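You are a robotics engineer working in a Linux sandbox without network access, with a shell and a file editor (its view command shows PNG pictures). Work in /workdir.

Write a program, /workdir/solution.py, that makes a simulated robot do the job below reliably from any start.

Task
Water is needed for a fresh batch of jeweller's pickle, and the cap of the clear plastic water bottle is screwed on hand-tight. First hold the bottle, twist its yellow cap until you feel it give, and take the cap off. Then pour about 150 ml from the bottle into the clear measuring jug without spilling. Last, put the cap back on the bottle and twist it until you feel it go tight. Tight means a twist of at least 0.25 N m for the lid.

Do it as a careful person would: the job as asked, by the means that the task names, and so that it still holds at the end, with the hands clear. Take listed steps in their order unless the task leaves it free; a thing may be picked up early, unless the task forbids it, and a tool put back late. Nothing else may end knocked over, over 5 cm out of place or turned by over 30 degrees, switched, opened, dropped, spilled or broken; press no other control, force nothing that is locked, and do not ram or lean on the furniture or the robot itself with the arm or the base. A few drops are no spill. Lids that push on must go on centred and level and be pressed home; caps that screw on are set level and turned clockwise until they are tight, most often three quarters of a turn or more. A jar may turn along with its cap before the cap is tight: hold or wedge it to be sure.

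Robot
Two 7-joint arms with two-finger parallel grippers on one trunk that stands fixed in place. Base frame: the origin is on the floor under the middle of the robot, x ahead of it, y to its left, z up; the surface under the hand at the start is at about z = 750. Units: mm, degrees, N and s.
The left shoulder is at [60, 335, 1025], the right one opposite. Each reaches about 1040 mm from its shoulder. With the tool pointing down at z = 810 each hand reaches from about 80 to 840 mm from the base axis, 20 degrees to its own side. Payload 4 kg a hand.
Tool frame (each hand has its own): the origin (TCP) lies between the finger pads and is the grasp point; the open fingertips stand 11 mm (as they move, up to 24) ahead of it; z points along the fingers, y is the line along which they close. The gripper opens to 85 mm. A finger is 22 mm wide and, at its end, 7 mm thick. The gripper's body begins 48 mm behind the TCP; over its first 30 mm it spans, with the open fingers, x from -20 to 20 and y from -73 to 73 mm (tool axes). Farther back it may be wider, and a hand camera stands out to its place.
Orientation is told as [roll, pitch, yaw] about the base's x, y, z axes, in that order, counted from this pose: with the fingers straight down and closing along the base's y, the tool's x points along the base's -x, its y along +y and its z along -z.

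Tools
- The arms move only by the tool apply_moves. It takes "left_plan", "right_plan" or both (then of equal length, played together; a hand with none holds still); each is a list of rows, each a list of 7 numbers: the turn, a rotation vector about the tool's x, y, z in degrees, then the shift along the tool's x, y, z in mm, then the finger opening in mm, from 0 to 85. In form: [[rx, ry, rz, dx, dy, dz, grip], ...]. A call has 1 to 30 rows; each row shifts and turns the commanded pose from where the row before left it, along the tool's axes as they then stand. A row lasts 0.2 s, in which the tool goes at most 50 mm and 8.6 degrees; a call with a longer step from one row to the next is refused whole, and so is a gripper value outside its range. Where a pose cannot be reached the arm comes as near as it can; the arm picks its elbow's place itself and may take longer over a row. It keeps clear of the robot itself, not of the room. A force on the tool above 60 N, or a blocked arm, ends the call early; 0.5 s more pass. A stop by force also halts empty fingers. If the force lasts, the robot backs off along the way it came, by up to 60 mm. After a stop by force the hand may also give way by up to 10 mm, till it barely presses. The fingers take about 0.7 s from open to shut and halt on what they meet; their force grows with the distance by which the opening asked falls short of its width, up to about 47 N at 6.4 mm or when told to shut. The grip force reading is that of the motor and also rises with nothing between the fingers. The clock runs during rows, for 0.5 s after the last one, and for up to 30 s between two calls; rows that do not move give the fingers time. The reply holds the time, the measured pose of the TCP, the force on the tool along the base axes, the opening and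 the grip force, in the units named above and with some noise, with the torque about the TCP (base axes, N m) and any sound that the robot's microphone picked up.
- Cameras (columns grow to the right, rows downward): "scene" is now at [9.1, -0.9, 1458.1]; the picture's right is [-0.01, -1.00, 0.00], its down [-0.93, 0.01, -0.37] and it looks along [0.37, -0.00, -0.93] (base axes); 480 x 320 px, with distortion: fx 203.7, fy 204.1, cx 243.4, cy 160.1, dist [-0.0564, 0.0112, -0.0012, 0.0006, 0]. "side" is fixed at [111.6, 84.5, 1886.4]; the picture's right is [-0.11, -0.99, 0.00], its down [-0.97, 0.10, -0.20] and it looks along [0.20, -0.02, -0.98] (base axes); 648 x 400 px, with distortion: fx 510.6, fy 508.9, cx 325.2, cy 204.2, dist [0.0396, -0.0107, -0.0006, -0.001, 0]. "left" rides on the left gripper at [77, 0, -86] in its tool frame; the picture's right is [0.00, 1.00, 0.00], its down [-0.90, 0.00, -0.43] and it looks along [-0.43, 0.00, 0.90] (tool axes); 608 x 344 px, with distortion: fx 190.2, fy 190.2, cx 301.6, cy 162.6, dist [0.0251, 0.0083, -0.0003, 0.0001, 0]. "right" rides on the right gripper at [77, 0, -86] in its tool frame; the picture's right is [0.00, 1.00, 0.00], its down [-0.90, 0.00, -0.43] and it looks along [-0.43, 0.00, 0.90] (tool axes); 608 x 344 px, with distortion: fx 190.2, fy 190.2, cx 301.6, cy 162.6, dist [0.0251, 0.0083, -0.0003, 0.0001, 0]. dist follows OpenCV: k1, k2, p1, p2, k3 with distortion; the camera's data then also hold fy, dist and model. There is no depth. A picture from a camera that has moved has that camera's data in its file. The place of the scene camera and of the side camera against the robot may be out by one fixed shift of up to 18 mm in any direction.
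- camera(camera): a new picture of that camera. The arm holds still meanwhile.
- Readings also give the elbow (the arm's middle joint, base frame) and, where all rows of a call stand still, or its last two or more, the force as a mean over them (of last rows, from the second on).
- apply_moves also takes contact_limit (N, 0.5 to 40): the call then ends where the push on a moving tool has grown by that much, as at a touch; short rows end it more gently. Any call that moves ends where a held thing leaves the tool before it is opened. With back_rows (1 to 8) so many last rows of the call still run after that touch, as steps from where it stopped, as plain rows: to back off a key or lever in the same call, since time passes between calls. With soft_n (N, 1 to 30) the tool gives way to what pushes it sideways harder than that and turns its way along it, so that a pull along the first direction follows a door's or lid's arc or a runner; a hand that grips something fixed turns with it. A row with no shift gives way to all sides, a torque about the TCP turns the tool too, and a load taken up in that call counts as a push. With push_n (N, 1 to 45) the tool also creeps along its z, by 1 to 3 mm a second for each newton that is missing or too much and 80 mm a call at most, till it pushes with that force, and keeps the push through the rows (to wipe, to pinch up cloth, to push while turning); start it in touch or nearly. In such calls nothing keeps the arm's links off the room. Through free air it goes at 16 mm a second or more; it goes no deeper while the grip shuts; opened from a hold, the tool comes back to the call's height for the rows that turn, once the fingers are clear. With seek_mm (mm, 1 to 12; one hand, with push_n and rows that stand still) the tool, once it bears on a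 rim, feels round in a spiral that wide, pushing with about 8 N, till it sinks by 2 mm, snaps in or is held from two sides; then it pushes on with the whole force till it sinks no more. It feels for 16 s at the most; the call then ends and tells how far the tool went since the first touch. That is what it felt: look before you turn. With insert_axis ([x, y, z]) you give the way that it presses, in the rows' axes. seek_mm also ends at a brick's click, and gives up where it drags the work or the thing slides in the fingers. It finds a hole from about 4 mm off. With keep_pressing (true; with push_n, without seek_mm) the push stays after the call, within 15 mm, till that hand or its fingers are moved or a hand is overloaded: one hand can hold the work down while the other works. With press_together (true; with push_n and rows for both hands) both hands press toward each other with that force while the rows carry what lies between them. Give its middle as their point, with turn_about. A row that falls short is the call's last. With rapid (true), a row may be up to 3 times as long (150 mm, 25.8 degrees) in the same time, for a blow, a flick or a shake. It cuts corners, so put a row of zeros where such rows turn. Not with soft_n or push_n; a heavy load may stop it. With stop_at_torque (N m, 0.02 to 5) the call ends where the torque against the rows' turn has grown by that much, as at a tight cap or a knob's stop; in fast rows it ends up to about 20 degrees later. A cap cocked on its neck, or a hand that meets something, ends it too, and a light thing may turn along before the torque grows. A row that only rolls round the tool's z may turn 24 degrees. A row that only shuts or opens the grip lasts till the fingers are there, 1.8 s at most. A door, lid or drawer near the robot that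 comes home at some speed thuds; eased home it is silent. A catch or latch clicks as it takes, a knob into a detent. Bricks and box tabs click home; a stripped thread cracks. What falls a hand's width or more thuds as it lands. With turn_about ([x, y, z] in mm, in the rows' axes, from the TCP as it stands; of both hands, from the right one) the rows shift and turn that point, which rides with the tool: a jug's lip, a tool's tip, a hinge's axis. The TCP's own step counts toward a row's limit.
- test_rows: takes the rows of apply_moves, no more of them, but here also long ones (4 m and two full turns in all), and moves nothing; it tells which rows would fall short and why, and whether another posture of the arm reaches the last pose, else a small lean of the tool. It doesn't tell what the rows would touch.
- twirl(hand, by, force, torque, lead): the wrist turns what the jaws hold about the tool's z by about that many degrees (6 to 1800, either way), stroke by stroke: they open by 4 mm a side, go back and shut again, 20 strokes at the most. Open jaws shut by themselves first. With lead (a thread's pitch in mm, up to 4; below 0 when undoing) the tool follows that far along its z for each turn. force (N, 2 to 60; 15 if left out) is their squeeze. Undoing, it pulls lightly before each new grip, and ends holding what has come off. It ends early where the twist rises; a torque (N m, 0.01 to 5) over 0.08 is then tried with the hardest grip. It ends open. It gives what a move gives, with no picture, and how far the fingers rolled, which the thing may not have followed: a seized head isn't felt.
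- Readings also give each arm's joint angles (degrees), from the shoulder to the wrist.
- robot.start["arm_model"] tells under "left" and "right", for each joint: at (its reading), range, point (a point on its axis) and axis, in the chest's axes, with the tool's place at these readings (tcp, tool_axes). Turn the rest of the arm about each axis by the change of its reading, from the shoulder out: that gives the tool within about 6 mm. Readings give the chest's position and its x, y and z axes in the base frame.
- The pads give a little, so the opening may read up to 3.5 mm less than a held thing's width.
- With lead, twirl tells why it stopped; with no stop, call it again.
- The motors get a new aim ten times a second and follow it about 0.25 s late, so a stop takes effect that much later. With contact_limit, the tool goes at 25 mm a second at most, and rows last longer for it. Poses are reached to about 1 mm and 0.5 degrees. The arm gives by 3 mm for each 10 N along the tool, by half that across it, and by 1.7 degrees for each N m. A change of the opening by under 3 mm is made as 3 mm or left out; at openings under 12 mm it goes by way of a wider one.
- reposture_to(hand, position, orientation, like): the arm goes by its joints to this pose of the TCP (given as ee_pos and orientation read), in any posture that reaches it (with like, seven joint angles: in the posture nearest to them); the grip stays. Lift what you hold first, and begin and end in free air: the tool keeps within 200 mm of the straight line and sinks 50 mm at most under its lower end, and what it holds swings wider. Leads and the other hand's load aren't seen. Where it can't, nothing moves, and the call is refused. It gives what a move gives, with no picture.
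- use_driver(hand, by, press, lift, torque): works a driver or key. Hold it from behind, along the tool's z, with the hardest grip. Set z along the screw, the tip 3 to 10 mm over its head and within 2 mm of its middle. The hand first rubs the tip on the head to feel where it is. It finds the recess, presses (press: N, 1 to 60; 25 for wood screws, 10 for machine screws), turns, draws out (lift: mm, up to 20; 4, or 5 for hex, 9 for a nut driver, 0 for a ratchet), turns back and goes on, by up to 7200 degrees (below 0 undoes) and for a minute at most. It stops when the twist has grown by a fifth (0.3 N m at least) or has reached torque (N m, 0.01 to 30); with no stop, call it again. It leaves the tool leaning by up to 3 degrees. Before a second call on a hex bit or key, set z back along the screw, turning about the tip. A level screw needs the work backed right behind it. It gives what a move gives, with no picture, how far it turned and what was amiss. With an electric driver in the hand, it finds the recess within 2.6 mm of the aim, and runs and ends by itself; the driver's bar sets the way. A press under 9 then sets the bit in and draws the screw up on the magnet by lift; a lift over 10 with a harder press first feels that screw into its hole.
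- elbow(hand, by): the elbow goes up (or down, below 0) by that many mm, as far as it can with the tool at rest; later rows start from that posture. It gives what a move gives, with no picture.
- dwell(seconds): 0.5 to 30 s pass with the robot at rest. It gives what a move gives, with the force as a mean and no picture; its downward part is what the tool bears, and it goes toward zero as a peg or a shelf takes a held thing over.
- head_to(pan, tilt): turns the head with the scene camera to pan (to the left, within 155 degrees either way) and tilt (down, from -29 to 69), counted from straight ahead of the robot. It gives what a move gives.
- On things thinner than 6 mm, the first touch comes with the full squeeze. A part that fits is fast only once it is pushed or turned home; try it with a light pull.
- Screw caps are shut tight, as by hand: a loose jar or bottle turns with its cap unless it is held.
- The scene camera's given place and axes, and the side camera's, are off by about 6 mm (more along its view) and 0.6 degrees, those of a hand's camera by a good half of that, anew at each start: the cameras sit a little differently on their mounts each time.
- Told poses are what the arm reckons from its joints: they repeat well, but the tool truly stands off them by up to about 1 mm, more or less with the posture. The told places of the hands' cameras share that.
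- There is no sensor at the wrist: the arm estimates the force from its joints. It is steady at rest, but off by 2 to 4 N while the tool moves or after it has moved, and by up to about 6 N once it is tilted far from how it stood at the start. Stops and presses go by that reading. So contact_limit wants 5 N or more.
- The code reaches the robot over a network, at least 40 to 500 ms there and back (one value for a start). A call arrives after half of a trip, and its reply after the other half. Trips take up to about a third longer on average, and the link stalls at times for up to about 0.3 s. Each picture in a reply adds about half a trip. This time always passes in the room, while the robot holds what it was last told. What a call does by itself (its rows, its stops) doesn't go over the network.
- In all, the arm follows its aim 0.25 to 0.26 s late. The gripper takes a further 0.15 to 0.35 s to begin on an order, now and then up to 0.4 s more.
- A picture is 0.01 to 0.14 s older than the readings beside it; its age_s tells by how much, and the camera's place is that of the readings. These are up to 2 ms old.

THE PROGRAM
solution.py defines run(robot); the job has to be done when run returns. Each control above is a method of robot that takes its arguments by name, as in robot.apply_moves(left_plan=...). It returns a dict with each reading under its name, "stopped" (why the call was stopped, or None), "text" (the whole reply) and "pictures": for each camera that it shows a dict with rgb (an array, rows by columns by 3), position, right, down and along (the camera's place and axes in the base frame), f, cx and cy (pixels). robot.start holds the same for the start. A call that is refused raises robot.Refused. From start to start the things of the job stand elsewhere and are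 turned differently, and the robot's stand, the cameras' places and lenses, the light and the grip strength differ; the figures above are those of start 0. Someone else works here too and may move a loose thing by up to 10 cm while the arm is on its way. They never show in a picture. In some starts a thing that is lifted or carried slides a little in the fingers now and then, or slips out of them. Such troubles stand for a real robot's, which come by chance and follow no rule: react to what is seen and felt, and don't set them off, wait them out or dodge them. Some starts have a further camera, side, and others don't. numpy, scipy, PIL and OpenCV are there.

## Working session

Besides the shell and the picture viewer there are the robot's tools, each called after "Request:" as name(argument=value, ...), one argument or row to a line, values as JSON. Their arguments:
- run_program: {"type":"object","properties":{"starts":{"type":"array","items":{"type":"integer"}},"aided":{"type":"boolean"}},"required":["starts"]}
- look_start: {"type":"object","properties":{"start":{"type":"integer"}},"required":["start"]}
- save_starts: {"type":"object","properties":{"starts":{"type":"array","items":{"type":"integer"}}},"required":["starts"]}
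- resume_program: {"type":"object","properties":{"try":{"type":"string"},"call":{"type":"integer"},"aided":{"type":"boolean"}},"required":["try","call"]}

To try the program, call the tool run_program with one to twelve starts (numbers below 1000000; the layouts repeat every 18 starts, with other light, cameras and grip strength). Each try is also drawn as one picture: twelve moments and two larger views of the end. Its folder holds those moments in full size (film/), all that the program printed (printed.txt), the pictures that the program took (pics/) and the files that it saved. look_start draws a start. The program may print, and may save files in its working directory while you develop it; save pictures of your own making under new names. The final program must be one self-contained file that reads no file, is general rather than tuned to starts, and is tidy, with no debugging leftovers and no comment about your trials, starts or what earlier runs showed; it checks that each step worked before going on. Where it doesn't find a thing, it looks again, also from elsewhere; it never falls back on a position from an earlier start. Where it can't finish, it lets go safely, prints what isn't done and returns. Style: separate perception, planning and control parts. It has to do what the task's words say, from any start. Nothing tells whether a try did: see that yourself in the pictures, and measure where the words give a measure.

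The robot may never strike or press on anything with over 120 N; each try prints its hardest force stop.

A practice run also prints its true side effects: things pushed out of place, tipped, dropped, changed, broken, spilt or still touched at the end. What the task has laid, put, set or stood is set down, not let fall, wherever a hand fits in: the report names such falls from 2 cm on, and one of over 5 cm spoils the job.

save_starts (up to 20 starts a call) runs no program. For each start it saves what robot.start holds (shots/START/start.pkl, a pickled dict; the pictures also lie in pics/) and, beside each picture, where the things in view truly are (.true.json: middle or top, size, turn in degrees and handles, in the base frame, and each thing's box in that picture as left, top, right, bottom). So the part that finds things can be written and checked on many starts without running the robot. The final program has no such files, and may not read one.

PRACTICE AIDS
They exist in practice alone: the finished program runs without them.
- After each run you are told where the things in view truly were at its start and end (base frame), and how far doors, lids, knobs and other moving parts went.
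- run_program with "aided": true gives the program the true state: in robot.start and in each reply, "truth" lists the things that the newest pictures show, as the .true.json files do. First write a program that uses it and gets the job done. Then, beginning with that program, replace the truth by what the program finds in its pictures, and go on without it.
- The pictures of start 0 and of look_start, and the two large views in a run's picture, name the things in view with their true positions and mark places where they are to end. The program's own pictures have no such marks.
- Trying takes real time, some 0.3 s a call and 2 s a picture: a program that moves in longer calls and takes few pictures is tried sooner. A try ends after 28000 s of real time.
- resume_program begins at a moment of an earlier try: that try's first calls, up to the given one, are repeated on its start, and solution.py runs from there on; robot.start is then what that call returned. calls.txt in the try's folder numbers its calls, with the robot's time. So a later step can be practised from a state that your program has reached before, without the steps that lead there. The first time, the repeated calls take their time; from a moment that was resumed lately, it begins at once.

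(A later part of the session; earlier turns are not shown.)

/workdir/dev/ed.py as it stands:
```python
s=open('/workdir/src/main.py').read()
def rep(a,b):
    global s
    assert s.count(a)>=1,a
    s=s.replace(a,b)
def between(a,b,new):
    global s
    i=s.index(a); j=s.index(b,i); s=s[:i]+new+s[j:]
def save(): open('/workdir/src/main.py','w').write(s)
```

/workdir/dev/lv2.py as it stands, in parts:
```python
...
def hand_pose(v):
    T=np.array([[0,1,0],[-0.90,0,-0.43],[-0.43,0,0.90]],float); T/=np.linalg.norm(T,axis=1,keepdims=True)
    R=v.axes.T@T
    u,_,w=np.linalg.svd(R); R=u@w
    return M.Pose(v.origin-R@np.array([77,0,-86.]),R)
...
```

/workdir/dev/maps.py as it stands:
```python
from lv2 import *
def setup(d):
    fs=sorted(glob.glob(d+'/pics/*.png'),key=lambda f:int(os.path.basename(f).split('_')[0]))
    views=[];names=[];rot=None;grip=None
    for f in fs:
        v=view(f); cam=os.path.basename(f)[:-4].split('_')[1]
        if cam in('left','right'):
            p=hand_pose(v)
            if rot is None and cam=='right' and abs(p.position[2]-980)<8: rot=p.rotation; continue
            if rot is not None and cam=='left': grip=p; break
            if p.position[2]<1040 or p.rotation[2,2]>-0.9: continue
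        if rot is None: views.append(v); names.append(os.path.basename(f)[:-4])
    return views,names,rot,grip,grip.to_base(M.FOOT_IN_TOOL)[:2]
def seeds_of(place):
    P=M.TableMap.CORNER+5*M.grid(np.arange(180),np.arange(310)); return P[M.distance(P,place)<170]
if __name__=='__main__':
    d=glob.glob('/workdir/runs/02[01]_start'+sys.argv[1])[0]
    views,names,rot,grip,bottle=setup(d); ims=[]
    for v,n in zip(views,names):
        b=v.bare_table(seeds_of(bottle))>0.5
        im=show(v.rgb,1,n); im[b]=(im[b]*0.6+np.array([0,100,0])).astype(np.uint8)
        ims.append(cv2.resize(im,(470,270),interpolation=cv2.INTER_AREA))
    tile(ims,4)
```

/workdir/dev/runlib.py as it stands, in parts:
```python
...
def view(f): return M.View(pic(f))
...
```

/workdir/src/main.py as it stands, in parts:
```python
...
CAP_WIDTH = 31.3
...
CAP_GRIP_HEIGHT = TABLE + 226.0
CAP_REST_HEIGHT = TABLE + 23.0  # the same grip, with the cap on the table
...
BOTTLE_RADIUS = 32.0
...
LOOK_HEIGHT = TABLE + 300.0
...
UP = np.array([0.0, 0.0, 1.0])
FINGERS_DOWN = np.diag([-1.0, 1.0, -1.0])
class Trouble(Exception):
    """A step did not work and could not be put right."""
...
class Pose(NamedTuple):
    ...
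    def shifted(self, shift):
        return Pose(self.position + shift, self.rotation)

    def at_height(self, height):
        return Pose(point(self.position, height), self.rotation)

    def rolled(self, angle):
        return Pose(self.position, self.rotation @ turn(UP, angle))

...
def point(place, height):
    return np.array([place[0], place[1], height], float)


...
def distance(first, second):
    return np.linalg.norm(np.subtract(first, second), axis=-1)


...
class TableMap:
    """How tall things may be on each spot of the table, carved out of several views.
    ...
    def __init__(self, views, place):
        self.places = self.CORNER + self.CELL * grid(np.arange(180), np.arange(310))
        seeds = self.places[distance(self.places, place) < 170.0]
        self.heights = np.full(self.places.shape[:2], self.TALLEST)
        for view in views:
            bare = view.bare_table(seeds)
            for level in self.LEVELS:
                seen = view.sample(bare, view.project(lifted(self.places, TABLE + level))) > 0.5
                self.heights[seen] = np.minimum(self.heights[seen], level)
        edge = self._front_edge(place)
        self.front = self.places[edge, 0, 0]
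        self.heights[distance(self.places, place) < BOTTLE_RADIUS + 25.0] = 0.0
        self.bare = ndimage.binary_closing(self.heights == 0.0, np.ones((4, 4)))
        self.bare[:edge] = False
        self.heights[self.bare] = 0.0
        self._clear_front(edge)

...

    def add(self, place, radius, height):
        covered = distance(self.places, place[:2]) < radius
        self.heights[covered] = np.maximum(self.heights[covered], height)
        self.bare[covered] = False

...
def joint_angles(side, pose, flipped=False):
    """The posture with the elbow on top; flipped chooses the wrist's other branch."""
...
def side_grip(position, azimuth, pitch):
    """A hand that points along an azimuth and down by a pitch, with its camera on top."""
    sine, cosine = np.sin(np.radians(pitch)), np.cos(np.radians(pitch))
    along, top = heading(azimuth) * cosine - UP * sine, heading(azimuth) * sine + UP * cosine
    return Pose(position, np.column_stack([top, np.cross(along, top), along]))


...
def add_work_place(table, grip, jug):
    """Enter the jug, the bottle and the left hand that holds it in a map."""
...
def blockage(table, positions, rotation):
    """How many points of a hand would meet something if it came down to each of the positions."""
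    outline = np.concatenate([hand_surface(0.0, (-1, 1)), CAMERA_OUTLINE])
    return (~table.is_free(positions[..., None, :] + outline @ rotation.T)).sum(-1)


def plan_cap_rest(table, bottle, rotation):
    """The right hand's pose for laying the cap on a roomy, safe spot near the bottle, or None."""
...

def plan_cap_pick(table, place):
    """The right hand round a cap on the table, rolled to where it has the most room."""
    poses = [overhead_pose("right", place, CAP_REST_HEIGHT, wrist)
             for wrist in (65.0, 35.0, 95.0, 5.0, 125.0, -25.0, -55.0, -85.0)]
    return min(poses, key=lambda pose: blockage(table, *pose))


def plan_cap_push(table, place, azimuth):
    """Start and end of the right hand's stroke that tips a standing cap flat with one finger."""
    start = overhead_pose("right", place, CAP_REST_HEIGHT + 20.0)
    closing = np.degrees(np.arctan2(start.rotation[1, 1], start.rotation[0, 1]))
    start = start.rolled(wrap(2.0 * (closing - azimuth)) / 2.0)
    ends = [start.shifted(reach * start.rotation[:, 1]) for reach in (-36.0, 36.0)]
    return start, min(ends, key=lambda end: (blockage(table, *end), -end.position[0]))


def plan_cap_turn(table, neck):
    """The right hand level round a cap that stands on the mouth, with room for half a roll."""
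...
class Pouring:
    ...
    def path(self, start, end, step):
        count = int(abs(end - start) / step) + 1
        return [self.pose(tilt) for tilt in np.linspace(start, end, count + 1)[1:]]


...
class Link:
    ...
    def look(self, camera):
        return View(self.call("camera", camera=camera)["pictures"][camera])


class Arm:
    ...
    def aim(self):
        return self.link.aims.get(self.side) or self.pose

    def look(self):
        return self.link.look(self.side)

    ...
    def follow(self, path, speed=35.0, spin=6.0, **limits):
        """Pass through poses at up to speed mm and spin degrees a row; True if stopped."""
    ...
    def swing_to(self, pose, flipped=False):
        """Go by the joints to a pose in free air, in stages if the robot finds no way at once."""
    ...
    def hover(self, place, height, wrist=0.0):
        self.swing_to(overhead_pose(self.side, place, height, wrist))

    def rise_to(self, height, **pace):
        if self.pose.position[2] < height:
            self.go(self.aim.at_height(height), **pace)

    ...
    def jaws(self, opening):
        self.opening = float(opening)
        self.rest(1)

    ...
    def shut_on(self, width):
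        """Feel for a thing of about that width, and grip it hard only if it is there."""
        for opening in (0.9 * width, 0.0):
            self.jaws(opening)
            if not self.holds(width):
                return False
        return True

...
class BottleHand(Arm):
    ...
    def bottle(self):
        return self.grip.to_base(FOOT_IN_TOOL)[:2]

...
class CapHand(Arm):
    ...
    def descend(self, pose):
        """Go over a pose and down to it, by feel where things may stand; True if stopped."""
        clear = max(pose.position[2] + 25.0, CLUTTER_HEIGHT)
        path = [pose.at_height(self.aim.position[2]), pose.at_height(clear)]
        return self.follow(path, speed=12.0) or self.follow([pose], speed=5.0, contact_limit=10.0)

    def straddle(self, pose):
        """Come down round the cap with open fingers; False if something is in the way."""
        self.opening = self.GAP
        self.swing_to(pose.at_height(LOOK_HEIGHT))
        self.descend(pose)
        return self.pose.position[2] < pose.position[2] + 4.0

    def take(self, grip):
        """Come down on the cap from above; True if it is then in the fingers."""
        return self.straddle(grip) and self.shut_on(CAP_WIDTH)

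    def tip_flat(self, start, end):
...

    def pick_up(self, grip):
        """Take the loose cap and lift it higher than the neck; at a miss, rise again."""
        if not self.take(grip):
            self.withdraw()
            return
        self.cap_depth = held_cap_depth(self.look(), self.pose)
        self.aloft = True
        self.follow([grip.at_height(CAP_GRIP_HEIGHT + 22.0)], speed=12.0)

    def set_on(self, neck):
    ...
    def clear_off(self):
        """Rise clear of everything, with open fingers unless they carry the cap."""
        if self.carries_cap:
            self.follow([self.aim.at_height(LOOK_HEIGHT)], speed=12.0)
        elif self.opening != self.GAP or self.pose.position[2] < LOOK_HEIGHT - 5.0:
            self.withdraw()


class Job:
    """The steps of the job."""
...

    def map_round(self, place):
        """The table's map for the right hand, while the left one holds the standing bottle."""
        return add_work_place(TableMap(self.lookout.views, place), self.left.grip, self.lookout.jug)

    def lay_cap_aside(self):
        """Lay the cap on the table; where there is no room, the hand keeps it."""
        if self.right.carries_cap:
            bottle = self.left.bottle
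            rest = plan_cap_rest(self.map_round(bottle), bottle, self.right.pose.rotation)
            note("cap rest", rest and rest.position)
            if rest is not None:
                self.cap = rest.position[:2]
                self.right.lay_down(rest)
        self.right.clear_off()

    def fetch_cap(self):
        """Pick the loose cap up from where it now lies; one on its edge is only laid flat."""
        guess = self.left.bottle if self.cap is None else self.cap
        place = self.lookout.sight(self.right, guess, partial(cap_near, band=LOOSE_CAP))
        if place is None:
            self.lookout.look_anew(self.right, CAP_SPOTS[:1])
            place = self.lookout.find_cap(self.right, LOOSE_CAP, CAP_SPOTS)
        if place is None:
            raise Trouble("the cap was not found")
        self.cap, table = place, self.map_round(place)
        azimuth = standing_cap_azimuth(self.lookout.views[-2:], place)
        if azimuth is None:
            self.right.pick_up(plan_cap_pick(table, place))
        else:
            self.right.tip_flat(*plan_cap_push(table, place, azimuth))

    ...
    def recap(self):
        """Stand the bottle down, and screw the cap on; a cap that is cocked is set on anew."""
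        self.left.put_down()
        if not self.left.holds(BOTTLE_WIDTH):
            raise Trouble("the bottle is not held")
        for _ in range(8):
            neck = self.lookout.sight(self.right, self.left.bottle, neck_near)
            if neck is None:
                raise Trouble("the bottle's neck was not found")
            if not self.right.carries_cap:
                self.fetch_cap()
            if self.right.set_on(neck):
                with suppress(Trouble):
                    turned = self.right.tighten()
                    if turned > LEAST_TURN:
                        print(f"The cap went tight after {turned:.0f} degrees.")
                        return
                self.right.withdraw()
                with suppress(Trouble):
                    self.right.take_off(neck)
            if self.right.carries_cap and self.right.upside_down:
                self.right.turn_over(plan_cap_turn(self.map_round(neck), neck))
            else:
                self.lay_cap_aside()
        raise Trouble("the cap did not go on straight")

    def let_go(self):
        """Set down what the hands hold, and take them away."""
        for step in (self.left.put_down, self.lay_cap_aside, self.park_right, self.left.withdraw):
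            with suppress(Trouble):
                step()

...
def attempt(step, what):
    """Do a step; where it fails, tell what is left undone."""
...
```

View /workdir/dev/m0.png

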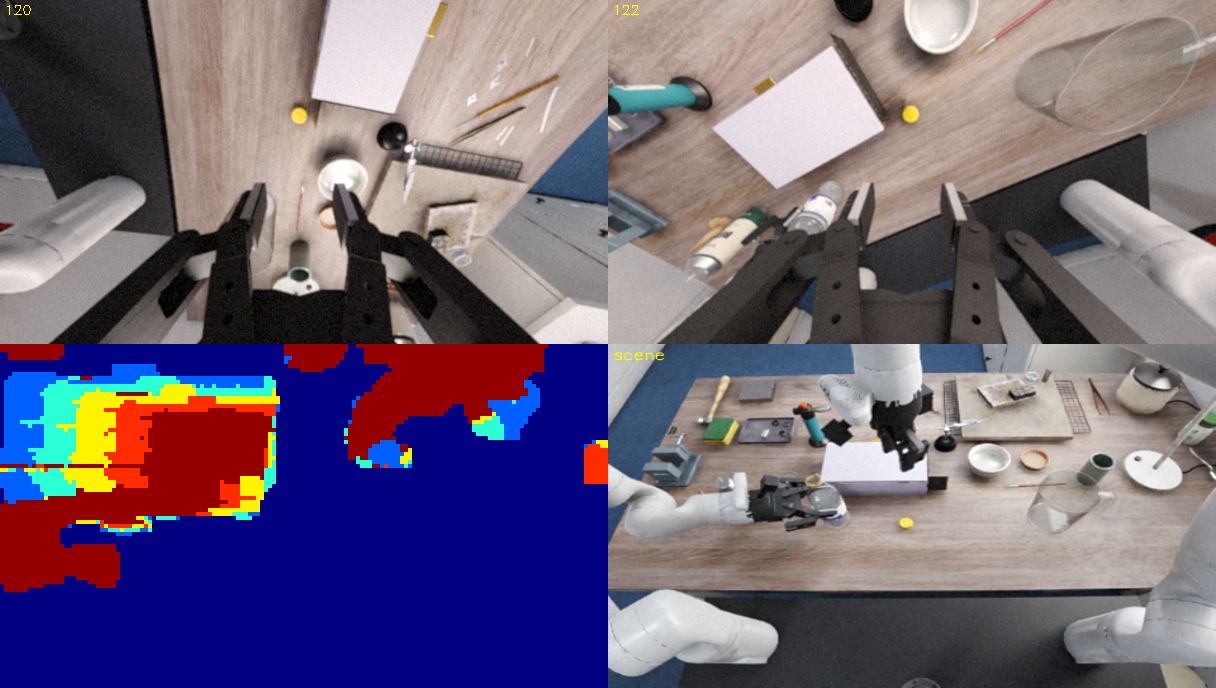

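```bash
cd /workdir/src; cat > /tmp/e2.py <<'E'
from ed import *
between('''def plan_cap_pick(table, place):
''','''def plan_cap_push(''','''def plan_cap_picks(table, place):
    """Rolls of the right hand round a cap on the table, those with the most room first."""
    options = []
    for roll in np.arange(0.0, 360.0, 45.0):
        pose = Pose(point(place, CAP_REST_HEIGHT), FINGERS_DOWN).rolled(roll)
        wrist = joint_angles("right", pose)[6]
        if -95.0 < wrist < 165.0:
            options.append((blockage(table, *pose) + abs(wrist - 65.0) / 180.0, pose))
    return [pose for _, pose in sorted(options, key=lambda option: option[0])]


''')
rep('''        """Come down round the cap with open fingers; False if something is in the way."""
        self.opening = self.GAP
        self.swing_to(pose.at_height(LOOK_HEIGHT))
        self.descend(pose)
        return self.pose.position[2] < pose.position[2] + 4.0

    def take(self, grip):
        """Come down on the cap from above; True if it is then in the fingers."""
        return self.straddle(grip) and self.shut_on(CAP_WIDTH)
''','''        """Come down round the cap with open fingers; if something is in the way, rise again."""
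        self.opening = self.GAP
        self.swing_to(pose.at_height(LOOK_HEIGHT))
        self.descend(pose)
        if self.pose.position[2] < pose.position[2] + 4.0:
            return True
        self.rise_to(LOOK_HEIGHT, speed=20.0)
        return False

    def take(self, *grips):
        """Take the cap in the first of the grips that has room; True if it is in the fingers."""
        if not any(map(self.straddle, grips)):
            raise Trouble("the fingers find no room round the cap")
        return self.shut_on(CAP_WIDTH)
''')
rep('''    def pick_up(self, grip):
        """Take the loose cap and lift it higher than the neck; at a miss, rise again."""
        if not self.take(grip):
''','''    def pick_up(self, *grips):
        """Take the loose cap and lift it higher than the neck; at a miss, rise again."""
        if not self.take(*grips):
''')
rep('''        self.follow([grip.at_height(CAP_GRIP_HEIGHT + 22.0)], speed=12.0)
''','''        self.follow([self.aim.at_height(CAP_GRIP_HEIGHT + 22.0)], speed=12.0)
''')
rep('''    def map_round(self, place):
        """The table's map for the right hand, while the left one holds the standing bottle."""
        return add_work_place(TableMap(self.lookout.views, place), self.left.grip, self.lookout.jug)
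''','''    def map_table(self):
        """The table's map for the right hand, while the left one holds the standing bottle."""
        table = TableMap(self.lookout.views, self.left.bottle)
        return add_work_place(table, self.left.grip, self.lookout.jug)
''')
rep('''            bottle = self.left.bottle
            rest = plan_cap_rest(self.map_round(bottle), bottle, self.right.pose.rotation)
''','''            rest = plan_cap_rest(self.map_table(), self.left.bottle, self.right.pose.rotation)
''')
rep('''self.cap, table = place, self.map_round(place)''','''self.cap, table = place, self.map_table()''')
rep('''self.right.pick_up(plan_cap_pick(table, place))''','''self.right.pick_up(*plan_cap_picks(table, place))''')
rep('''plan_cap_turn(self.map_round(neck), neck)''','''plan_cap_turn(self.map_table(), neck)''')
save()
E
PYTHONPATH=../dev python3 /tmp/e2.py; grep -n "map_round\|plan_cap_pick" main.py ../dev/mock.py; cd ../dev; cat > /tmp/q.py <<'E'
import sys; sys.path.insert(0,'/workdir/dev')
from lv2 import *
from maps import setup
from multiprocessing import Pool
def one(d):
    try: views,names,rot,grip,bottle=setup(d)
    except Exception: return d[-4:]+' -'
    fs=sorted(glob.glob(d+'/pics/*_right.png'),key=lambda f:int(os.path.basename(f).split('_')[0]))
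    out=[]
    for f in fs:
        n=int(os.path.basename(f).split('_')[0])
        if n<100: continue
        v=view(f); p=hand_pose(v)
        if abs(p.position[2]-1050)<5: views.append(v)
        if p.position[2]<800:
            t=M.add_work_place(M.TableMap(views,bottle),grip,np.array([300.,-700]))
            ps=M.plan_cap_picks(t,p.position[:2])
            out.append(' '.join('%.0f:%d'%(M.joint_angles('right',q)[6],M.blockage(t,*q)) for q in ps)+' (was %.0f)'%M.joint_angles('right',p)[6])
    return d[-4:]+' '+' | '.join(out)
ds=sorted(glob.glob('/workdir/runs/018_*')+glob.glob('/workdir/runs/019_*')+glob.glob('/workdir/runs/023_*'))
with Pool(4) as P: print('\n'.join(P.map(one,ds)))
E
python3 /tmp/q.py
```

```text
main.py:680:def plan_cap_picks(table, place):
main.py:1449:            self.right.pick_up(*plan_cap_picks(table, place))
1008 0:0 135:0 -45:0 -90:0 45:1 90:1 (was 5)
1009 34:1 -11:1 124:2 -56:2 79:3 (was 65) | 33:1 -12:1 78:2 123:2 -57:2 (was 65) | 62:14 17:17 107:18 152:19 -28:22 -73:22 (was 35)
1010 14:0 149:0 -31:0 -76:0 59:1 104:1 (was 35)
1011 46:0 1:0 -89:0 136:1 -44:1 91:2 (was 35)
1012 33:0 123:1 -12:1 78:2 -57:2 (was 35) | 33:0 123:1 -12:1 78:2 -57:2 (was 35)
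1013 87:0 132:0 -3:0 -48:0 -93:0 42:2 (was 95)
1014 71:0 116:0 -19:0 161:0 -64:0 26:2 (was 65)
1015 77:0 122:0 -13:0 -58:0 32:2 (was 95)
1016 71:0 116:0 -19:0 161:0 -64:0 26:2 (was 65)
1017 77:0 122:0 -58:0 32:1 -13:1 (was 65)
1018 77:0 122:0 -13:0 -58:0 32:2 (was 95)
1019 128:0 -52:0 83:1 38:1 -7:1 (was 65)
1020 135:1 -45:3 -0:4 -90:5 90:6 45:9 (was 35)
1021 120:0 -60:1 75:2 30:2 -15:2 (was 65)
1022 
1023 35:0 -10:0 -55:0 125:1 80:2 (was -85)
1024 -0:0 135:0 -45:0 -90:0 45:1 90:1 (was 95)
1025 75:0 120:0 165:0 -60:0 30:1 -15:1 (was 65)
1026 47:0 2:0 137:0 -88:0 92:2 -43:2 (was 35)
1027 -1:0 134:0 -91:0 44:1 89:1 -46:1 (was 35)
1028 149:0 -31:0 -76:0 59:1 104:1 14:1 (was 35)
1029 45:0 -90:0 0:1 135:1 -45:1 90:2 (was 36)
1030 33:0 123:1 -12:1 78:2 -57:2 (was 35)
1031 86:0 131:0 -4:0 -49:0 -94:0 41:2 (was 96) | 49:0 94:0 4:0 139:0 -41:0 -86:0 (was 66)
1046 58:0 13:0 148:0 -32:0 -77:0 103:2 (was 65)
1047 49:0 94:0 139:0 -41:0 -86:0 4:1 (was 65)
1048 33:0 123:1 -12:1 78:2 -57:2 (was 35)
1058 
1059 -
1061 84:0 129:1 -6:1 -51:3 39:5 (was 95)
1062 46:0 136:0 1:1 -89:1 91:2 -44:2 (was 35)
1063 135:1 45:3 90:3 -0:3 -45:3 -90:3 (was 125)
1069 91:0 1:0 136:0 -44:0 -89:0 46:2 (was 95)
1071 82:0 127:0 -8:0 37:2 -53:2 (was 65)
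1073 54:0 99:0 144:0 -36:0 -81:0 9:1 (was 65)
1075 77:0 32:0 122:0 -58:1 -13:2 (was 65)
```

```bash
cd /workdir/src; cat > /tmp/e2.py <<'E'
from ed import *
rep('''        self.heights[distance(self.places, place) < BOTTLE_RADIUS + 25.0] = 0.0
''','''        self.clear(place, BOTTLE_RADIUS + 25.0)
''')
rep('''    def add(self, place, radius, height):
''','''    def clear(self, place, radius):
        self.heights[distance(self.places, place) < radius] = 0.0

    def add(self, place, radius, height):
''')
rep('''        self.cap, table = place, self.map_table()
''','''        self.cap, table = place, self.map_table()
        table.clear(place, CAP_WIDTH + 4.0)
''')
save()
E
PYTHONPATH=../dev python3 /tmp/e2.py; cd ../dev; sed -i 's/^            ps=M.plan_cap_picks/            t.clear(p.position[:2],35.3); ps=M.plan_cap_picks/' /tmp/q.py; python3 /tmp/q.py | cut -c1-150 | grep -E "^(1009|1019|1020|1021|1023|1024|1027|1028|1061|1063|1008|1010)"
cd /workdir; cat > /tmp/tail.py <<'E'

def _run(robot):
    job = Job(robot)
    L, R = job.left, job.right
    L.opening = 0.0; R.opening = R.GAP
    L.grip = L.pose
    job.lookout.jug = np.array([377.0, -302.0]); job.lookout.views = []
    job.lookout.look("scene"); job.lookout.look("right")
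    job.cap = np.array([442.0, -63.0])
    attempt(job.recap, "cap")
    job.let_go()
E
cat src/main.py src/devtail.py /tmp/tail.py > solution.py; sed -n 80,90p runs/030_start1061/calls.txt
```

```text
1008 0:0 135:0 -45:0 -90:0 45:1 90:1 (was 5)
1009 34:1 -11:1 124:2 -56:2 79:3 (was 65) | 33:1 -12:1 78:2 123:2 -57:2 (was 65) | 62:14 17:17 107:18 152:19 -28:22 -73:22 (was 35)
1010 14:0 149:0 -31:0 -76:0 59:1 104:1 (was 35)
1019 128:0 -52:0 83:1 38:1 -7:1 (was 65)
1020 135:1 -45:3 -0:4 -90:5 90:6 45:9 (was 35)
1021 120:0 -60:1 75:2 30:2 -15:2 (was 65)
1023 35:0 -10:0 -55:0 125:1 80:2 (was -85)
1024 -0:0 135:0 -45:0 -90:0 45:1 90:1 (was 95)
1027 -1:0 134:0 -91:0 44:1 89:1 -46:1 (was 35)
1028 149:0 -31:0 -76:0 59:1 104:1 14:1 (was 35)
1061 84:0 129:1 -6:1 -51:3 39:5 (was 95)
1063 135:1 45:3 90:3 -0:3 -45:3 -90:3 (was 125)
80 186.7 s camera
81 191.1 s apply_moves
82 192.6 s apply_moves
83 194.0 s apply_moves
84 196.4 s reposture_to
85 196.5 s camera
86 203.9 s reposture_to
87 204.0 s camera
88 211.4 s reposture_to
89 211.5 s camera
90 218.8 s reposture_to
```

```bash
cd /workdir/src; cat > /tmp/e2.py <<'E'
from ed import *
rep('''        self.clear(place, BOTTLE_RADIUS + 25.0)
''','''        self.heights[distance(self.places, place) < BOTTLE_RADIUS + 25.0] = 0.0
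''')
rep('''    def clear(self, place, radius):
        self.heights[distance(self.places, place) < radius] = 0.0

''','')
rep('''        table.clear(place, CAP_WIDTH + 4.0)
''','')
save()
E
PYTHONPATH=../dev python3 /tmp/e2.py; cd /workdir; cat src/main.py src/devtail.py /tmp/tail.py > solution.py
cat > dev/lg.sh <<'E'
#!/bin/sh
cut -c1-175 /workdir/runs/$1*/log.txt | sed 's/ q .*//; s/ bottle.* lid/ lid/; s/ M .* w / w /; s/; the commanded.*//' | grep -v -E "# (neck|seen)"
E
```

```text
(no output)
```

Request:
resume_program(
  try="030_start1061",
  call=83,
  aided=true,
)

```text
start 1061: the program ran to its end; ended at 330 s after 55 calls; force stops 0; side effects: none; picture: runs/031_start1061/film.png
truly, at the start (base frame, mm): water bottle middle [392.0, 223.0, 856.0], turned -104.0 degrees; measuring jug middle [376.0, -318.0, 822.0], turned -94.0 degrees; lid middle [392.0, 223.0, 960.0], turned -104.0 degrees; butane can middle [404.0, 400.0, 833.0], turned 90.0 degrees; torch igniter button middle [665.0, 275.0, 897.0], slid to -0.0 (shut 0.0, open 5.0); torch gas knob middle [665.0, 300.0, 875.0], turned to 0.0 degrees (shut 0.0, open 120.0); lilac case lid middle [522.0, 104.0, 822.0], turned to -0.0 degrees (shut 0.0, open 105.0); steel heat shield middle [539.0, -45.0, 785.0], turned 90.0 degrees
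truly, at the end (base frame, mm): water bottle middle [369.0, 194.0, 856.0], turned -109.0 degrees; measuring jug middle [376.0, -318.0, 822.0], turned -94.0 degrees; lid middle [369.0, 194.0, 960.0], turned -11.0 degrees; bench lamp middle [610.0, -526.0, 985.0], turned 90.0 degrees; brush pot middle [510.0, -430.0, 792.0], turned 90.0 degrees; butane can middle [404.0, 400.0, 833.0], turned 90.0 degrees; lamp button middle [564.0, -566.0, 776.0], slid to -0.0 (shut 0.0, open 3.0); torch igniter button middle [665.0, 275.0, 897.0], slid to -0.0 (shut 0.0, open 5.0); flux brush middle [484.0, -289.0, 753.0], turned 94.0 degrees; lilac case lid middle [522.0, 104.0, 822.0], turned to -0.0 degrees (shut 0.0, open 105.0); torch gas knob middle [665.0, 300.0, 875.0], turned to 0.0 degrees (shut 0.0, open 120.0); flux dish middle [570.0, -300.0, 760.0], turned 90.0 degrees; ring cone middle [424.0, 500.0, 789.0], turned 90.0 degrees; bench lamp plug middle [550.0, -868.0, 900.0], turned -180.0 degrees; lilac case middle [521.0, 104.0, 784.0], turned 90.0 degrees
truly, parts that move: torch igniter button slides from 0 (shut) to 5 (open) mm: -0 at the start, -0 to -0 on the way, -0 at the end; torch gas knob turns from 0 (shut) to 120 (open) degrees: 0 at the start, 0 to 0 on the way, 0 at the end; lilac case lid turns from 0 (shut) to 105 (open) degrees: -0 at the start, -0 to -0 on the way, -0 at the end; third hand swivel turns from -80 (shut) to 80 (open) degrees: 0 at the start, 0 to 0 on the way, 0 at the end; third hand arm turns from -25 (shut) to 50 (open) degrees: 0 at the start, 0 to 0 on the way, 0 at the end; third hand jaw turns from 0 (shut) to 10 (open) degrees: -0 at the start, -0 to -0 on the way, -0 at the end; lamp button slides from 0 (shut) to 3 (open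) mm: -0 at the start, -0 to -0 on the way, -0 at the end
The cap went tight after 275 degrees.
```

```bash
cd /workdir; sh dev/lg.sh 031 | head -60
```

```text
1 cam scene lid 432 110 756 y-42 t0
2 cam right lid 432 110 756 y-42 t0
3 R repos  t=196 p 370.7 192.1 1049.9 o 0 -0.1 -55.5 F 0.2 0.7 -1.7 w 45.8
4 cam right lid 432 110 756 y-42 t0
5 R repos  t=204 p 370.3 191.8 1050.3 o -0.2 0 174.3 F 1.5 1.4 0 w 45.8
6 cam right lid 432 110 756 y-42 t0
      # sighted right [372.2 191.6] [2.4 -1.6]
7 R repos  t=211 p 442.4 -63.2 1050.2 o 0.1 -0.1 -79.8 F 0.4 0.7 -0.1 w 45.8
8 cam right lid 432 110 756 y-42 t0
9 R repos  t=218 p 431.7 104.1 1049.4 o -0.1 0 164.8 F -0.2 0.3 -1 w 45.8
10 cam right lid 432 110 756 y-42 t0
11 R repos  t=226 p 431.3 103.8 1050.3 o 0.2 -0.1 -65.5 F 1.5 0.4 -0.1 w 45.8
12 cam right lid 432 110 756 y-42 t0
      # sighted right [430.7 109.8] [0.9 -2.1]
      # slim 0.949 114.0
13 R repos  t=228 p 430.9 110.3 1050.3 o 0.1 -0.1 -44.8 F 1.8 -1.2 0.6 w 45.8
14 R apply16  t=232 p 430.2 109.7 880.7 o 0.1 0 -44.8 F 1.9 -0.4 -0.3 w 45.8
15 R apply22 contact=10 t=234 p 433.8 109.7 848.3 o 1.4 1.6 -44.7 F 0.4 -1.3 -0.2 w 45.8
      >> stopped in row 10 (right hand): the force on the tool changed by as much as was asked
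16 R apply11  t=237 p 433.5 109.7 1049.6 o 1.3 1.3 -44.8 F 0.8 0 -1.4 w 45.8
17 R repos  t=240 p 430.8 110.1 1050 o 0 0 -0.2 F 0.8 -0.1 -0.2 w 45.8
18 R apply16  t=244 p 430.6 109.4 880.1 o -0.1 0 -0.2 F 1.1 1.5 -1.1 w 45.8
19 R apply22 contact=10 t=249 p 430.6 109.9 772.8 o 0 0 -0.2 F 1.1 0.1 -1 w 45.8
20 R apply1  t=250 p 430.8 110.4 774.4 o 0.1 -0.1 -0.2 F 0.1 1.5 1.7 w 31.5
21 R apply1  t=251 p 430.8 110.3 774.5 o 0.2 -0.1 -0.1 F 0 1.2 1.7 w 31.5
22 cam right lid 432 110 757 y-42 t0
23 R apply19  t=256 p 430.3 109.9 997.2 o 0.1 -0.1 -0.2 F 1.6 0.7 0.9 w 31.5
24 R apply10  t=258 p 372 191.7 997 o -0.1 0 -55.7 F 0.6 0.7 -2.4 w 31.5
25 cam right lid 373 191 979 y-98 t0
      # hollow 1.1
26 R apply2 contact=6 t=259 p 372.2 191.6 990 o -0.1 0 -55.6 F 2.1 0.3 0.1 w 31.5
27 R apply16 contact=6 t=262 p 372.4 191.6 987.6 o -0.1 0 -55.6 F 2.6 -0.1 0.9 w 31.5
      >> stopped in row 9 (right hand): the force on the tool changed by as much as was asked
28 R apply4 push_n=5 t=263 p 372.5 191.8 987.5 o 0 0.2 -55.6 F 2.4 -0.6 4.6 w 31.5
      # set on -2.25 1.95
29 R apply4 push_n=8 seek_mm=5 t=271 p 371 194.9 981 o -1 -0.4 -56 F 0.7 -0.7 -0.5 w 31.5
      >> stopped in row 4 (right hand): it sank and bears again, or is held from two sides
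      # sought -4.55 [-1.2 3.3 -17.0]
30 R apply30 stop_at=0.6 t=277 p 371.9 194.8 979.9 o 1.2 -0.9 -146 F 4.1 0.8 -4 w 31.5
      # stroke 90.0 False
31 R apply1  t=279 p 371.4 194.9 979.9 o 1.3 -0.8 -146.1 F 1 1.1 -0.4 w 46.5
32 R apply6  t=281 p 371.4 194.6 977.9 o -0.9 -0.4 -55.8 F 1.9 -0.9 -0.9 w 46.5
33 R apply1  t=282 p 371.4 194.8 977.9 o -1 -0.3 -55.9 F 1.4 -0.1 -1.7 w 31.1
34 R apply1  t=283 p 371.3 194.9 977.9 o -1 -0.2 -55.9 F 1.4 0 -1.7 w 31.1
35 R apply30 stop_at=0.6 t=290 p 371.6 195.1 977 o 0.4 -0.5 -146.3 F 3.8 0.2 0.5 w 31.1
      # stroke 180.0 False
36 R apply1  t=292 p 370.3 195.4 978.3 o 0.4 -0.9 -145.8 F 1.3 1.1 -2 w 45.8
37 R apply6  t=294 p 371.5 194.6 978.6 o -0.8 -0.5 -55.6 F 0.3 -0.8 -0.7 w 45.8
38 R apply1  t=295 p 370.8 195.6 978 o -0.7 -0.5 -56.2 F -0.2 0 -0.8 w 31.5
39 R apply1  t=296 p 371 195.6 978.1 o -0.7 -0.5 -56.1 F -1.1 -0.7 -0.3 w 31.5
40 R apply30 stop_at=0.6 t=304 p 371.7 194.4 977 o 1.2 -0.8 -137.8 F 1.9 0.2 -0.4 w 31.5
      >> stopped in row 28 (right hand): the torque grew by the amount asked
      # stroke 261.8 True
41 R apply1  t=305 p 371.6 194.4 977 o 1.2 -0.8 -137.8 F 0.5 0.2 -0.4 w 46.5
42 R apply6  t=307 p 371.9 194.2 976.8 o -0.5 -1.2 -55.5 F 1.5 -0.2 -1.9 w 46.5
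43 R apply1  t=309 p 371.2 194.2 977.2 o -0.7 -1.2 -55.9 F -1.2 -2.1 -1.7 w 31.1
44 R apply1  t=310 p 371 194.2 977.2 o -0.7 -1.2 -55.9 F -0.7 -0.8 -2.6 w 31.1
45 R apply30 stop_at=0.6 t=312 p 370.7 194.4 977.4 o -0.6 -1.2 -66.7 F -1.4 0.5 -1.1 w 31.1
      >> stopped in row 6 (right hand): the torque grew by the amount asked
      # stroke 272.5 True
```

```bash
cd /workdir; cat > /tmp/tail.py <<'E'

def _run(robot):
    job = Job(robot)
    L, R = job.left, job.right
    L.opening = 0.0; R.opening = 0.0
    R.follow([R.pose.shifted(30 * UP)], speed=3.0); R.clear_off()
    L.grip = L.pose
    job.lookout.jug = np.array([377.0, -302.0]); job.lookout.views = []
    job.lookout.look("scene"); job.lookout.look("right")
    job.cap = np.array([364.0, 35.0])
    attempt(job.recap, "cap")
    job.let_go()
E
cat src/main.py src/devtail.py /tmp/tail.py > solution.py
```

```text
(no output)
```

Request:
resume_program(
  try="023_start1061",
  call=62,
  aided=true,
)

```text
start 1061: the program ran to its end; ended at 262 s after 51 calls; force stops 0; side effects: none; picture: runs/032_start1061/film.png
truly, at the start (base frame, mm): water bottle middle [392.0, 223.0, 856.0], turned -104.0 degrees; measuring jug middle [376.0, -318.0, 822.0], turned -94.0 degrees; lid middle [392.0, 223.0, 960.0], turned -104.0 degrees; butane can middle [404.0, 400.0, 833.0], turned 90.0 degrees; torch igniter button middle [665.0, 275.0, 897.0], slid to -0.0 (shut 0.0, open 5.0); torch gas knob middle [665.0, 300.0, 875.0], turned to 0.0 degrees (shut 0.0, open 120.0); lilac case lid middle [522.0, 104.0, 822.0], turned to -0.0 degrees (shut 0.0, open 105.0); steel heat shield middle [539.0, -45.0, 785.0], turned 90.0 degrees
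truly, at the end (base frame, mm): water bottle middle [370.0, 192.0, 856.0], turned -108.0 degrees; measuring jug middle [376.0, -318.0, 822.0], turned -94.0 degrees; lid middle [370.0, 192.0, 960.0], turned -51.0 degrees; bench lamp middle [610.0, -526.0, 985.0], turned 90.0 degrees; brush pot middle [510.0, -430.0, 792.0], turned 90.0 degrees; butane can middle [404.0, 400.0, 833.0], turned 90.0 degrees; lamp button middle [564.0, -566.0, 776.0], slid to -0.0 (shut 0.0, open 3.0); torch igniter button middle [665.0, 275.0, 897.0], slid to -0.0 (shut 0.0, open 5.0); flux brush middle [484.0, -289.0, 753.0], turned 94.0 degrees; lilac case lid middle [522.0, 104.0, 822.0], turned to -0.0 degrees (shut 0.0, open 105.0); torch gas knob middle [665.0, 300.0, 875.0], turned to 0.0 degrees (shut 0.0, open 120.0); flux dish middle [570.0, -300.0, 760.0], turned 90.0 degrees; ring cone middle [424.0, 500.0, 789.0], turned 90.0 degrees; bench lamp plug middle [550.0, -868.0, 900.0], turned -180.0 degrees; lilac case middle [521.0, 104.0, 784.0], turned 90.0 degrees
truly, parts that move: torch igniter button slides from 0 (shut) to 5 (open) mm: -0 at the start, -0 to -0 on the way, -0 at the end; torch gas knob turns from 0 (shut) to 120 (open) degrees: 0 at the start, 0 to 0 on the way, 0 at the end; lilac case lid turns from 0 (shut) to 105 (open) degrees: -0 at the start, -0 to -0 on the way, -0 at the end; third hand swivel turns from -80 (shut) to 80 (open) degrees: 0 at the start, 0 to 0 on the way, 0 at the end; third hand arm turns from -25 (shut) to 50 (open) degrees: 0 at the start, 0 to 0 on the way, 0 at the end; third hand jaw turns from 0 (shut) to 10 (open) degrees: -0 at the start, -0 to -0 on the way, -0 at the end; lamp button slides from 0 (shut) to 3 (open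) mm: -0 at the start, -0 to -0 on the way, -0 at the end
The cap went tight after 278 degrees.
```

```bash
cd /workdir; sh dev/lg.sh 032 | grep -v "apply1 " | head -90
```

```text
1 R apply11  t=140 p 362 33 825.4 o 0.1 -0.1 -55.9 F 1.6 1.4 0 w 31.1
3 R apply12  t=144 p 361.5 31.4 1049.8 o 0.2 -0.1 -56 F 0.7 1.3 -1 w 45.8
4 cam scene lid 356 28 756 y-83 t0
5 cam right lid 356 28 756 y-83 t0
6 R repos  t=146 p 370.3 191.5 1050.2 o -0.2 -0.2 -55.6 F 0.4 0.8 -1.2 w 45.8
7 cam right lid 356 28 756 y-83 t0
8 R repos  t=154 p 370.8 191.9 1050 o -0.2 -0.1 174.3 F 1.2 -0.5 -1.7 w 45.8
9 cam right lid 356 28 756 y-83 t0
      # sighted right [372.4 191.6] [2.1 -1.7]
10 R repos  t=161 p 363.6 35.1 1050.3 o 0.1 0 -64.6 F 0.2 1.4 -0.7 w 45.8
11 cam right lid 356 28 756 y-83 t0
12 R repos  t=169 p 364.1 34.7 1049.9 o -0.2 0 165.5 F 2.9 -0.6 -2.9 w 45.8
13 cam right lid 356 28 756 y-83 t0
      # sighted right [356.0 27.9] [2.4 -3.0]
      # slim 0.932 75.0
14 R repos  t=180 p 356.2 27.4 1049.7 o 0.2 -0.1 -0.3 F 0.9 2.2 -2.3 w 45.8
15 R apply16  t=183 p 355.4 27.5 880.2 o 0.1 0 -0.2 F 0.5 2.3 -0.1 w 45.8
16 R apply22 contact=10 t=188 p 356.1 28.1 772.1 o 0.2 0 -0.2 F 0.3 1.4 -0.3 w 45.8
19 cam right lid 356 28 757 y-83 t0
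20 R apply19  t=195 p 355.6 27.6 997.1 o 0.1 -0.1 -0.2 F 1.2 1.4 -1.9 w 31.1
21 R apply14  t=198 p 372.2 191.5 996.4 o 0.2 0.1 -55.6 F 2 1 -0.5 w 31.1
22 cam right lid 372 193 979 y-138 t0
      # hollow 1.12
23 R apply2 contact=6 t=199 p 372.1 191.3 990.5 o 0.2 0 -55.7 F 1.2 1.4 -0.3 w 31.1
24 R apply16 contact=6 t=203 p 372 190.6 980.8 o 0 -0.1 -55.7 F 0 1.7 -0.1 w 31.1
      >> stopped in row 16 (right hand): the force on the tool changed by as much as was asked
25 R apply4 push_n=5 t=205 p 372.1 191 980.8 o 0 -0.1 -55.7 F -0.1 0 5.3 w 31.1
      # set on -2.25 -4.75
26 R apply30 stop_at=0.6 t=211 p 371.1 192.2 979.6 o -0.8 -0.1 -145.8 F -2.7 -1.4 5.4 w 31.1
      # stroke 90.0 False
28 R apply6  t=215 p 372 191.6 973.7 o 0.1 -0.2 -55.7 F -0.1 2.3 -1 w 45.8
31 R apply30 stop_at=0.6 t=224 p 372 191.7 972.9 o 0 -0.2 -145.7 F 1.2 3.7 -3.4 w 31.1
      # stroke 180.0 False
33 R apply6  t=228 p 372.8 191.4 977.8 o 0.1 -0.1 -55.7 F 0.8 1 -2.2 w 45.8
36 R apply30 stop_at=0.6 t=238 p 372 191.2 976.5 o -0.3 -0.1 -144.8 F -2.8 -0.2 0.2 w 31.1
      # stroke 270.0 False
38 R apply6  t=241 p 372.8 191.1 978.4 o 0.2 0 -55.6 F 1.5 0.5 -1.9 w 45.8
41 R apply30 stop_at=0.6 t=245 p 371.4 191.2 978.5 o 0.3 0 -61.1 F 0.5 0.5 -2.1 w 31.5
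      >> stopped in row 3 (right hand): the torque grew by the amount asked
      # stroke 275.4 True
46 R apply30 stop_at=0.6 t=250 p 371.1 191.3 976.9 o 0.2 0 -58.3 F 1.2 1.9 -1.3 w 31.1
      >> stopped in row 3 (right hand): the torque grew by the amount asked
      # stroke 278.0 True
48 R apply4  t=253 p 371.3 190.8 1050.1 o 0.2 0.1 -58.3 F 1.5 2 -1.9 w 46.5
49 R repos  t=256 p 377.2 -492.1 1080 o -0.1 -0.1 -179.9 F 0.7 2.4 -2.6 w 46.5
51 L apply18  t=262 p 342.3 298.5 1130.3 o 0.6 75 105.7 F -3.6 -3.5 0.9 w 85
```

```bash
cd /workdir; cat > /tmp/tail.py <<'E'

def _run(robot):
    job = Job(robot)
    L, R = job.left, job.right
    L.opening = 0.0; R.opening = 0.0
    R.follow([R.pose.at_height(1100.0)], speed=12.0)
    g = side_grip(np.array([285.0, 60.0, 771.0]), 82.0, 15.0)
    R.swing_to(g.at_height(1100.0), flipped=True)
    R.follow([g.at_height(830.0)], speed=12.0)
    R.follow([g.at_height(762.0)], speed=2.0, contact_limit=6.0)
    R.jaws(R.GAP)
    R.follow([R.aim.shifted(-25 * g.rotation[:, 2])], speed=3.0)
    R.follow([R.aim.at_height(1100.0)], speed=12.0)
    R.hover((300.0, 0.0), 1100.0)
    L.grip = L.pose
    job.lookout.jug = np.array([377.0, -302.0]); job.lookout.views = []
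    job.lookout.look("scene"); job.lookout.look("right")
    job.cap = np.array([290.0, 70.0])
    attempt(job.recap, "cap")
    job.let_go()
E
cat src/main.py src/devtail.py /tmp/tail.py > solution.py
```

```text
(no output)
```

Request:
resume_program(
  try="023_start1061",
  call=62,
  aided=true,
)

```text
start 1061: the program ran to its end; ended at 397 s after 101 calls; force stops 0; side effects: none; picture: runs/033_start1061/film.png
truly, at the start (base frame, mm): water bottle middle [392.0, 223.0, 856.0], turned -104.0 degrees; measuring jug middle [376.0, -318.0, 822.0], turned -94.0 degrees; lid middle [392.0, 223.0, 960.0], turned -104.0 degrees; butane can middle [404.0, 400.0, 833.0], turned 90.0 degrees; torch igniter button middle [665.0, 275.0, 897.0], slid to -0.0 (shut 0.0, open 5.0); torch gas knob middle [665.0, 300.0, 875.0], turned to 0.0 degrees (shut 0.0, open 120.0); lilac case lid middle [522.0, 104.0, 822.0], turned to -0.0 degrees (shut 0.0, open 105.0); steel heat shield middle [539.0, -45.0, 785.0], turned 90.0 degrees
truly, at the end (base frame, mm): water bottle middle [372.0, 193.0, 856.0], turned -108.0 degrees; measuring jug middle [376.0, -318.0, 822.0], turned -94.0 degrees; lid middle [372.0, 193.0, 960.0], turned 133.0 degrees; bench lamp middle [610.0, -526.0, 985.0], turned 90.0 degrees; brush pot middle [510.0, -430.0, 792.0], turned 90.0 degrees; butane can middle [404.0, 400.0, 833.0], turned 90.0 degrees; lamp button middle [564.0, -566.0, 776.0], slid to -0.0 (shut 0.0, open 3.0); torch igniter button middle [665.0, 275.0, 897.0], slid to -0.0 (shut 0.0, open 5.0); flux brush middle [484.0, -289.0, 753.0], turned 94.0 degrees; lilac case lid middle [522.0, 104.0, 822.0], turned to -0.0 degrees (shut 0.0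, open 105.0); torch gas knob middle [665.0, 300.0, 875.0], turned to 0.0 degrees (shut 0.0, open 120.0); flux dish middle [570.0, -300.0, 760.0], turned 90.0 degrees; ring cone middle [424.0, 500.0, 789.0], turned 90.0 degrees; bench lamp plug middle [550.0, -868.0, 900.0], turned -180.0 degrees; lilac case middle [521.0, 104.0, 784.0], turned 90.0 degrees
truly, parts that move: torch igniter button slides from 0 (shut) to 5 (open) mm: -0 at the start, -0 to -0 on the way, -0 at the end; torch gas knob turns from 0 (shut) to 120 (open) degrees: 0 at the start, 0 to 0 on the way, 0 at the end; lilac case lid turns from 0 (shut) to 105 (open) degrees: -0 at the start, -0 to -0 on the way, -0 at the end; third hand swivel turns from -80 (shut) to 80 (open) degrees: 0 at the start, 0 to 0 on the way, 0 at the end; third hand arm turns from -25 (shut) to 50 (open) degrees: 0 at the start, 0 to 0 on the way, 0 at the end; third hand jaw turns from 0 (shut) to 10 (open) degrees: -0 at the start, -0 to -0 on the way, -0 at the end; lamp button slides from 0 (shut) to 3 (open) mm: -0 at the start, -0 to -0 on the way, -0 at the end
The cap went tight after 277 degrees.
```

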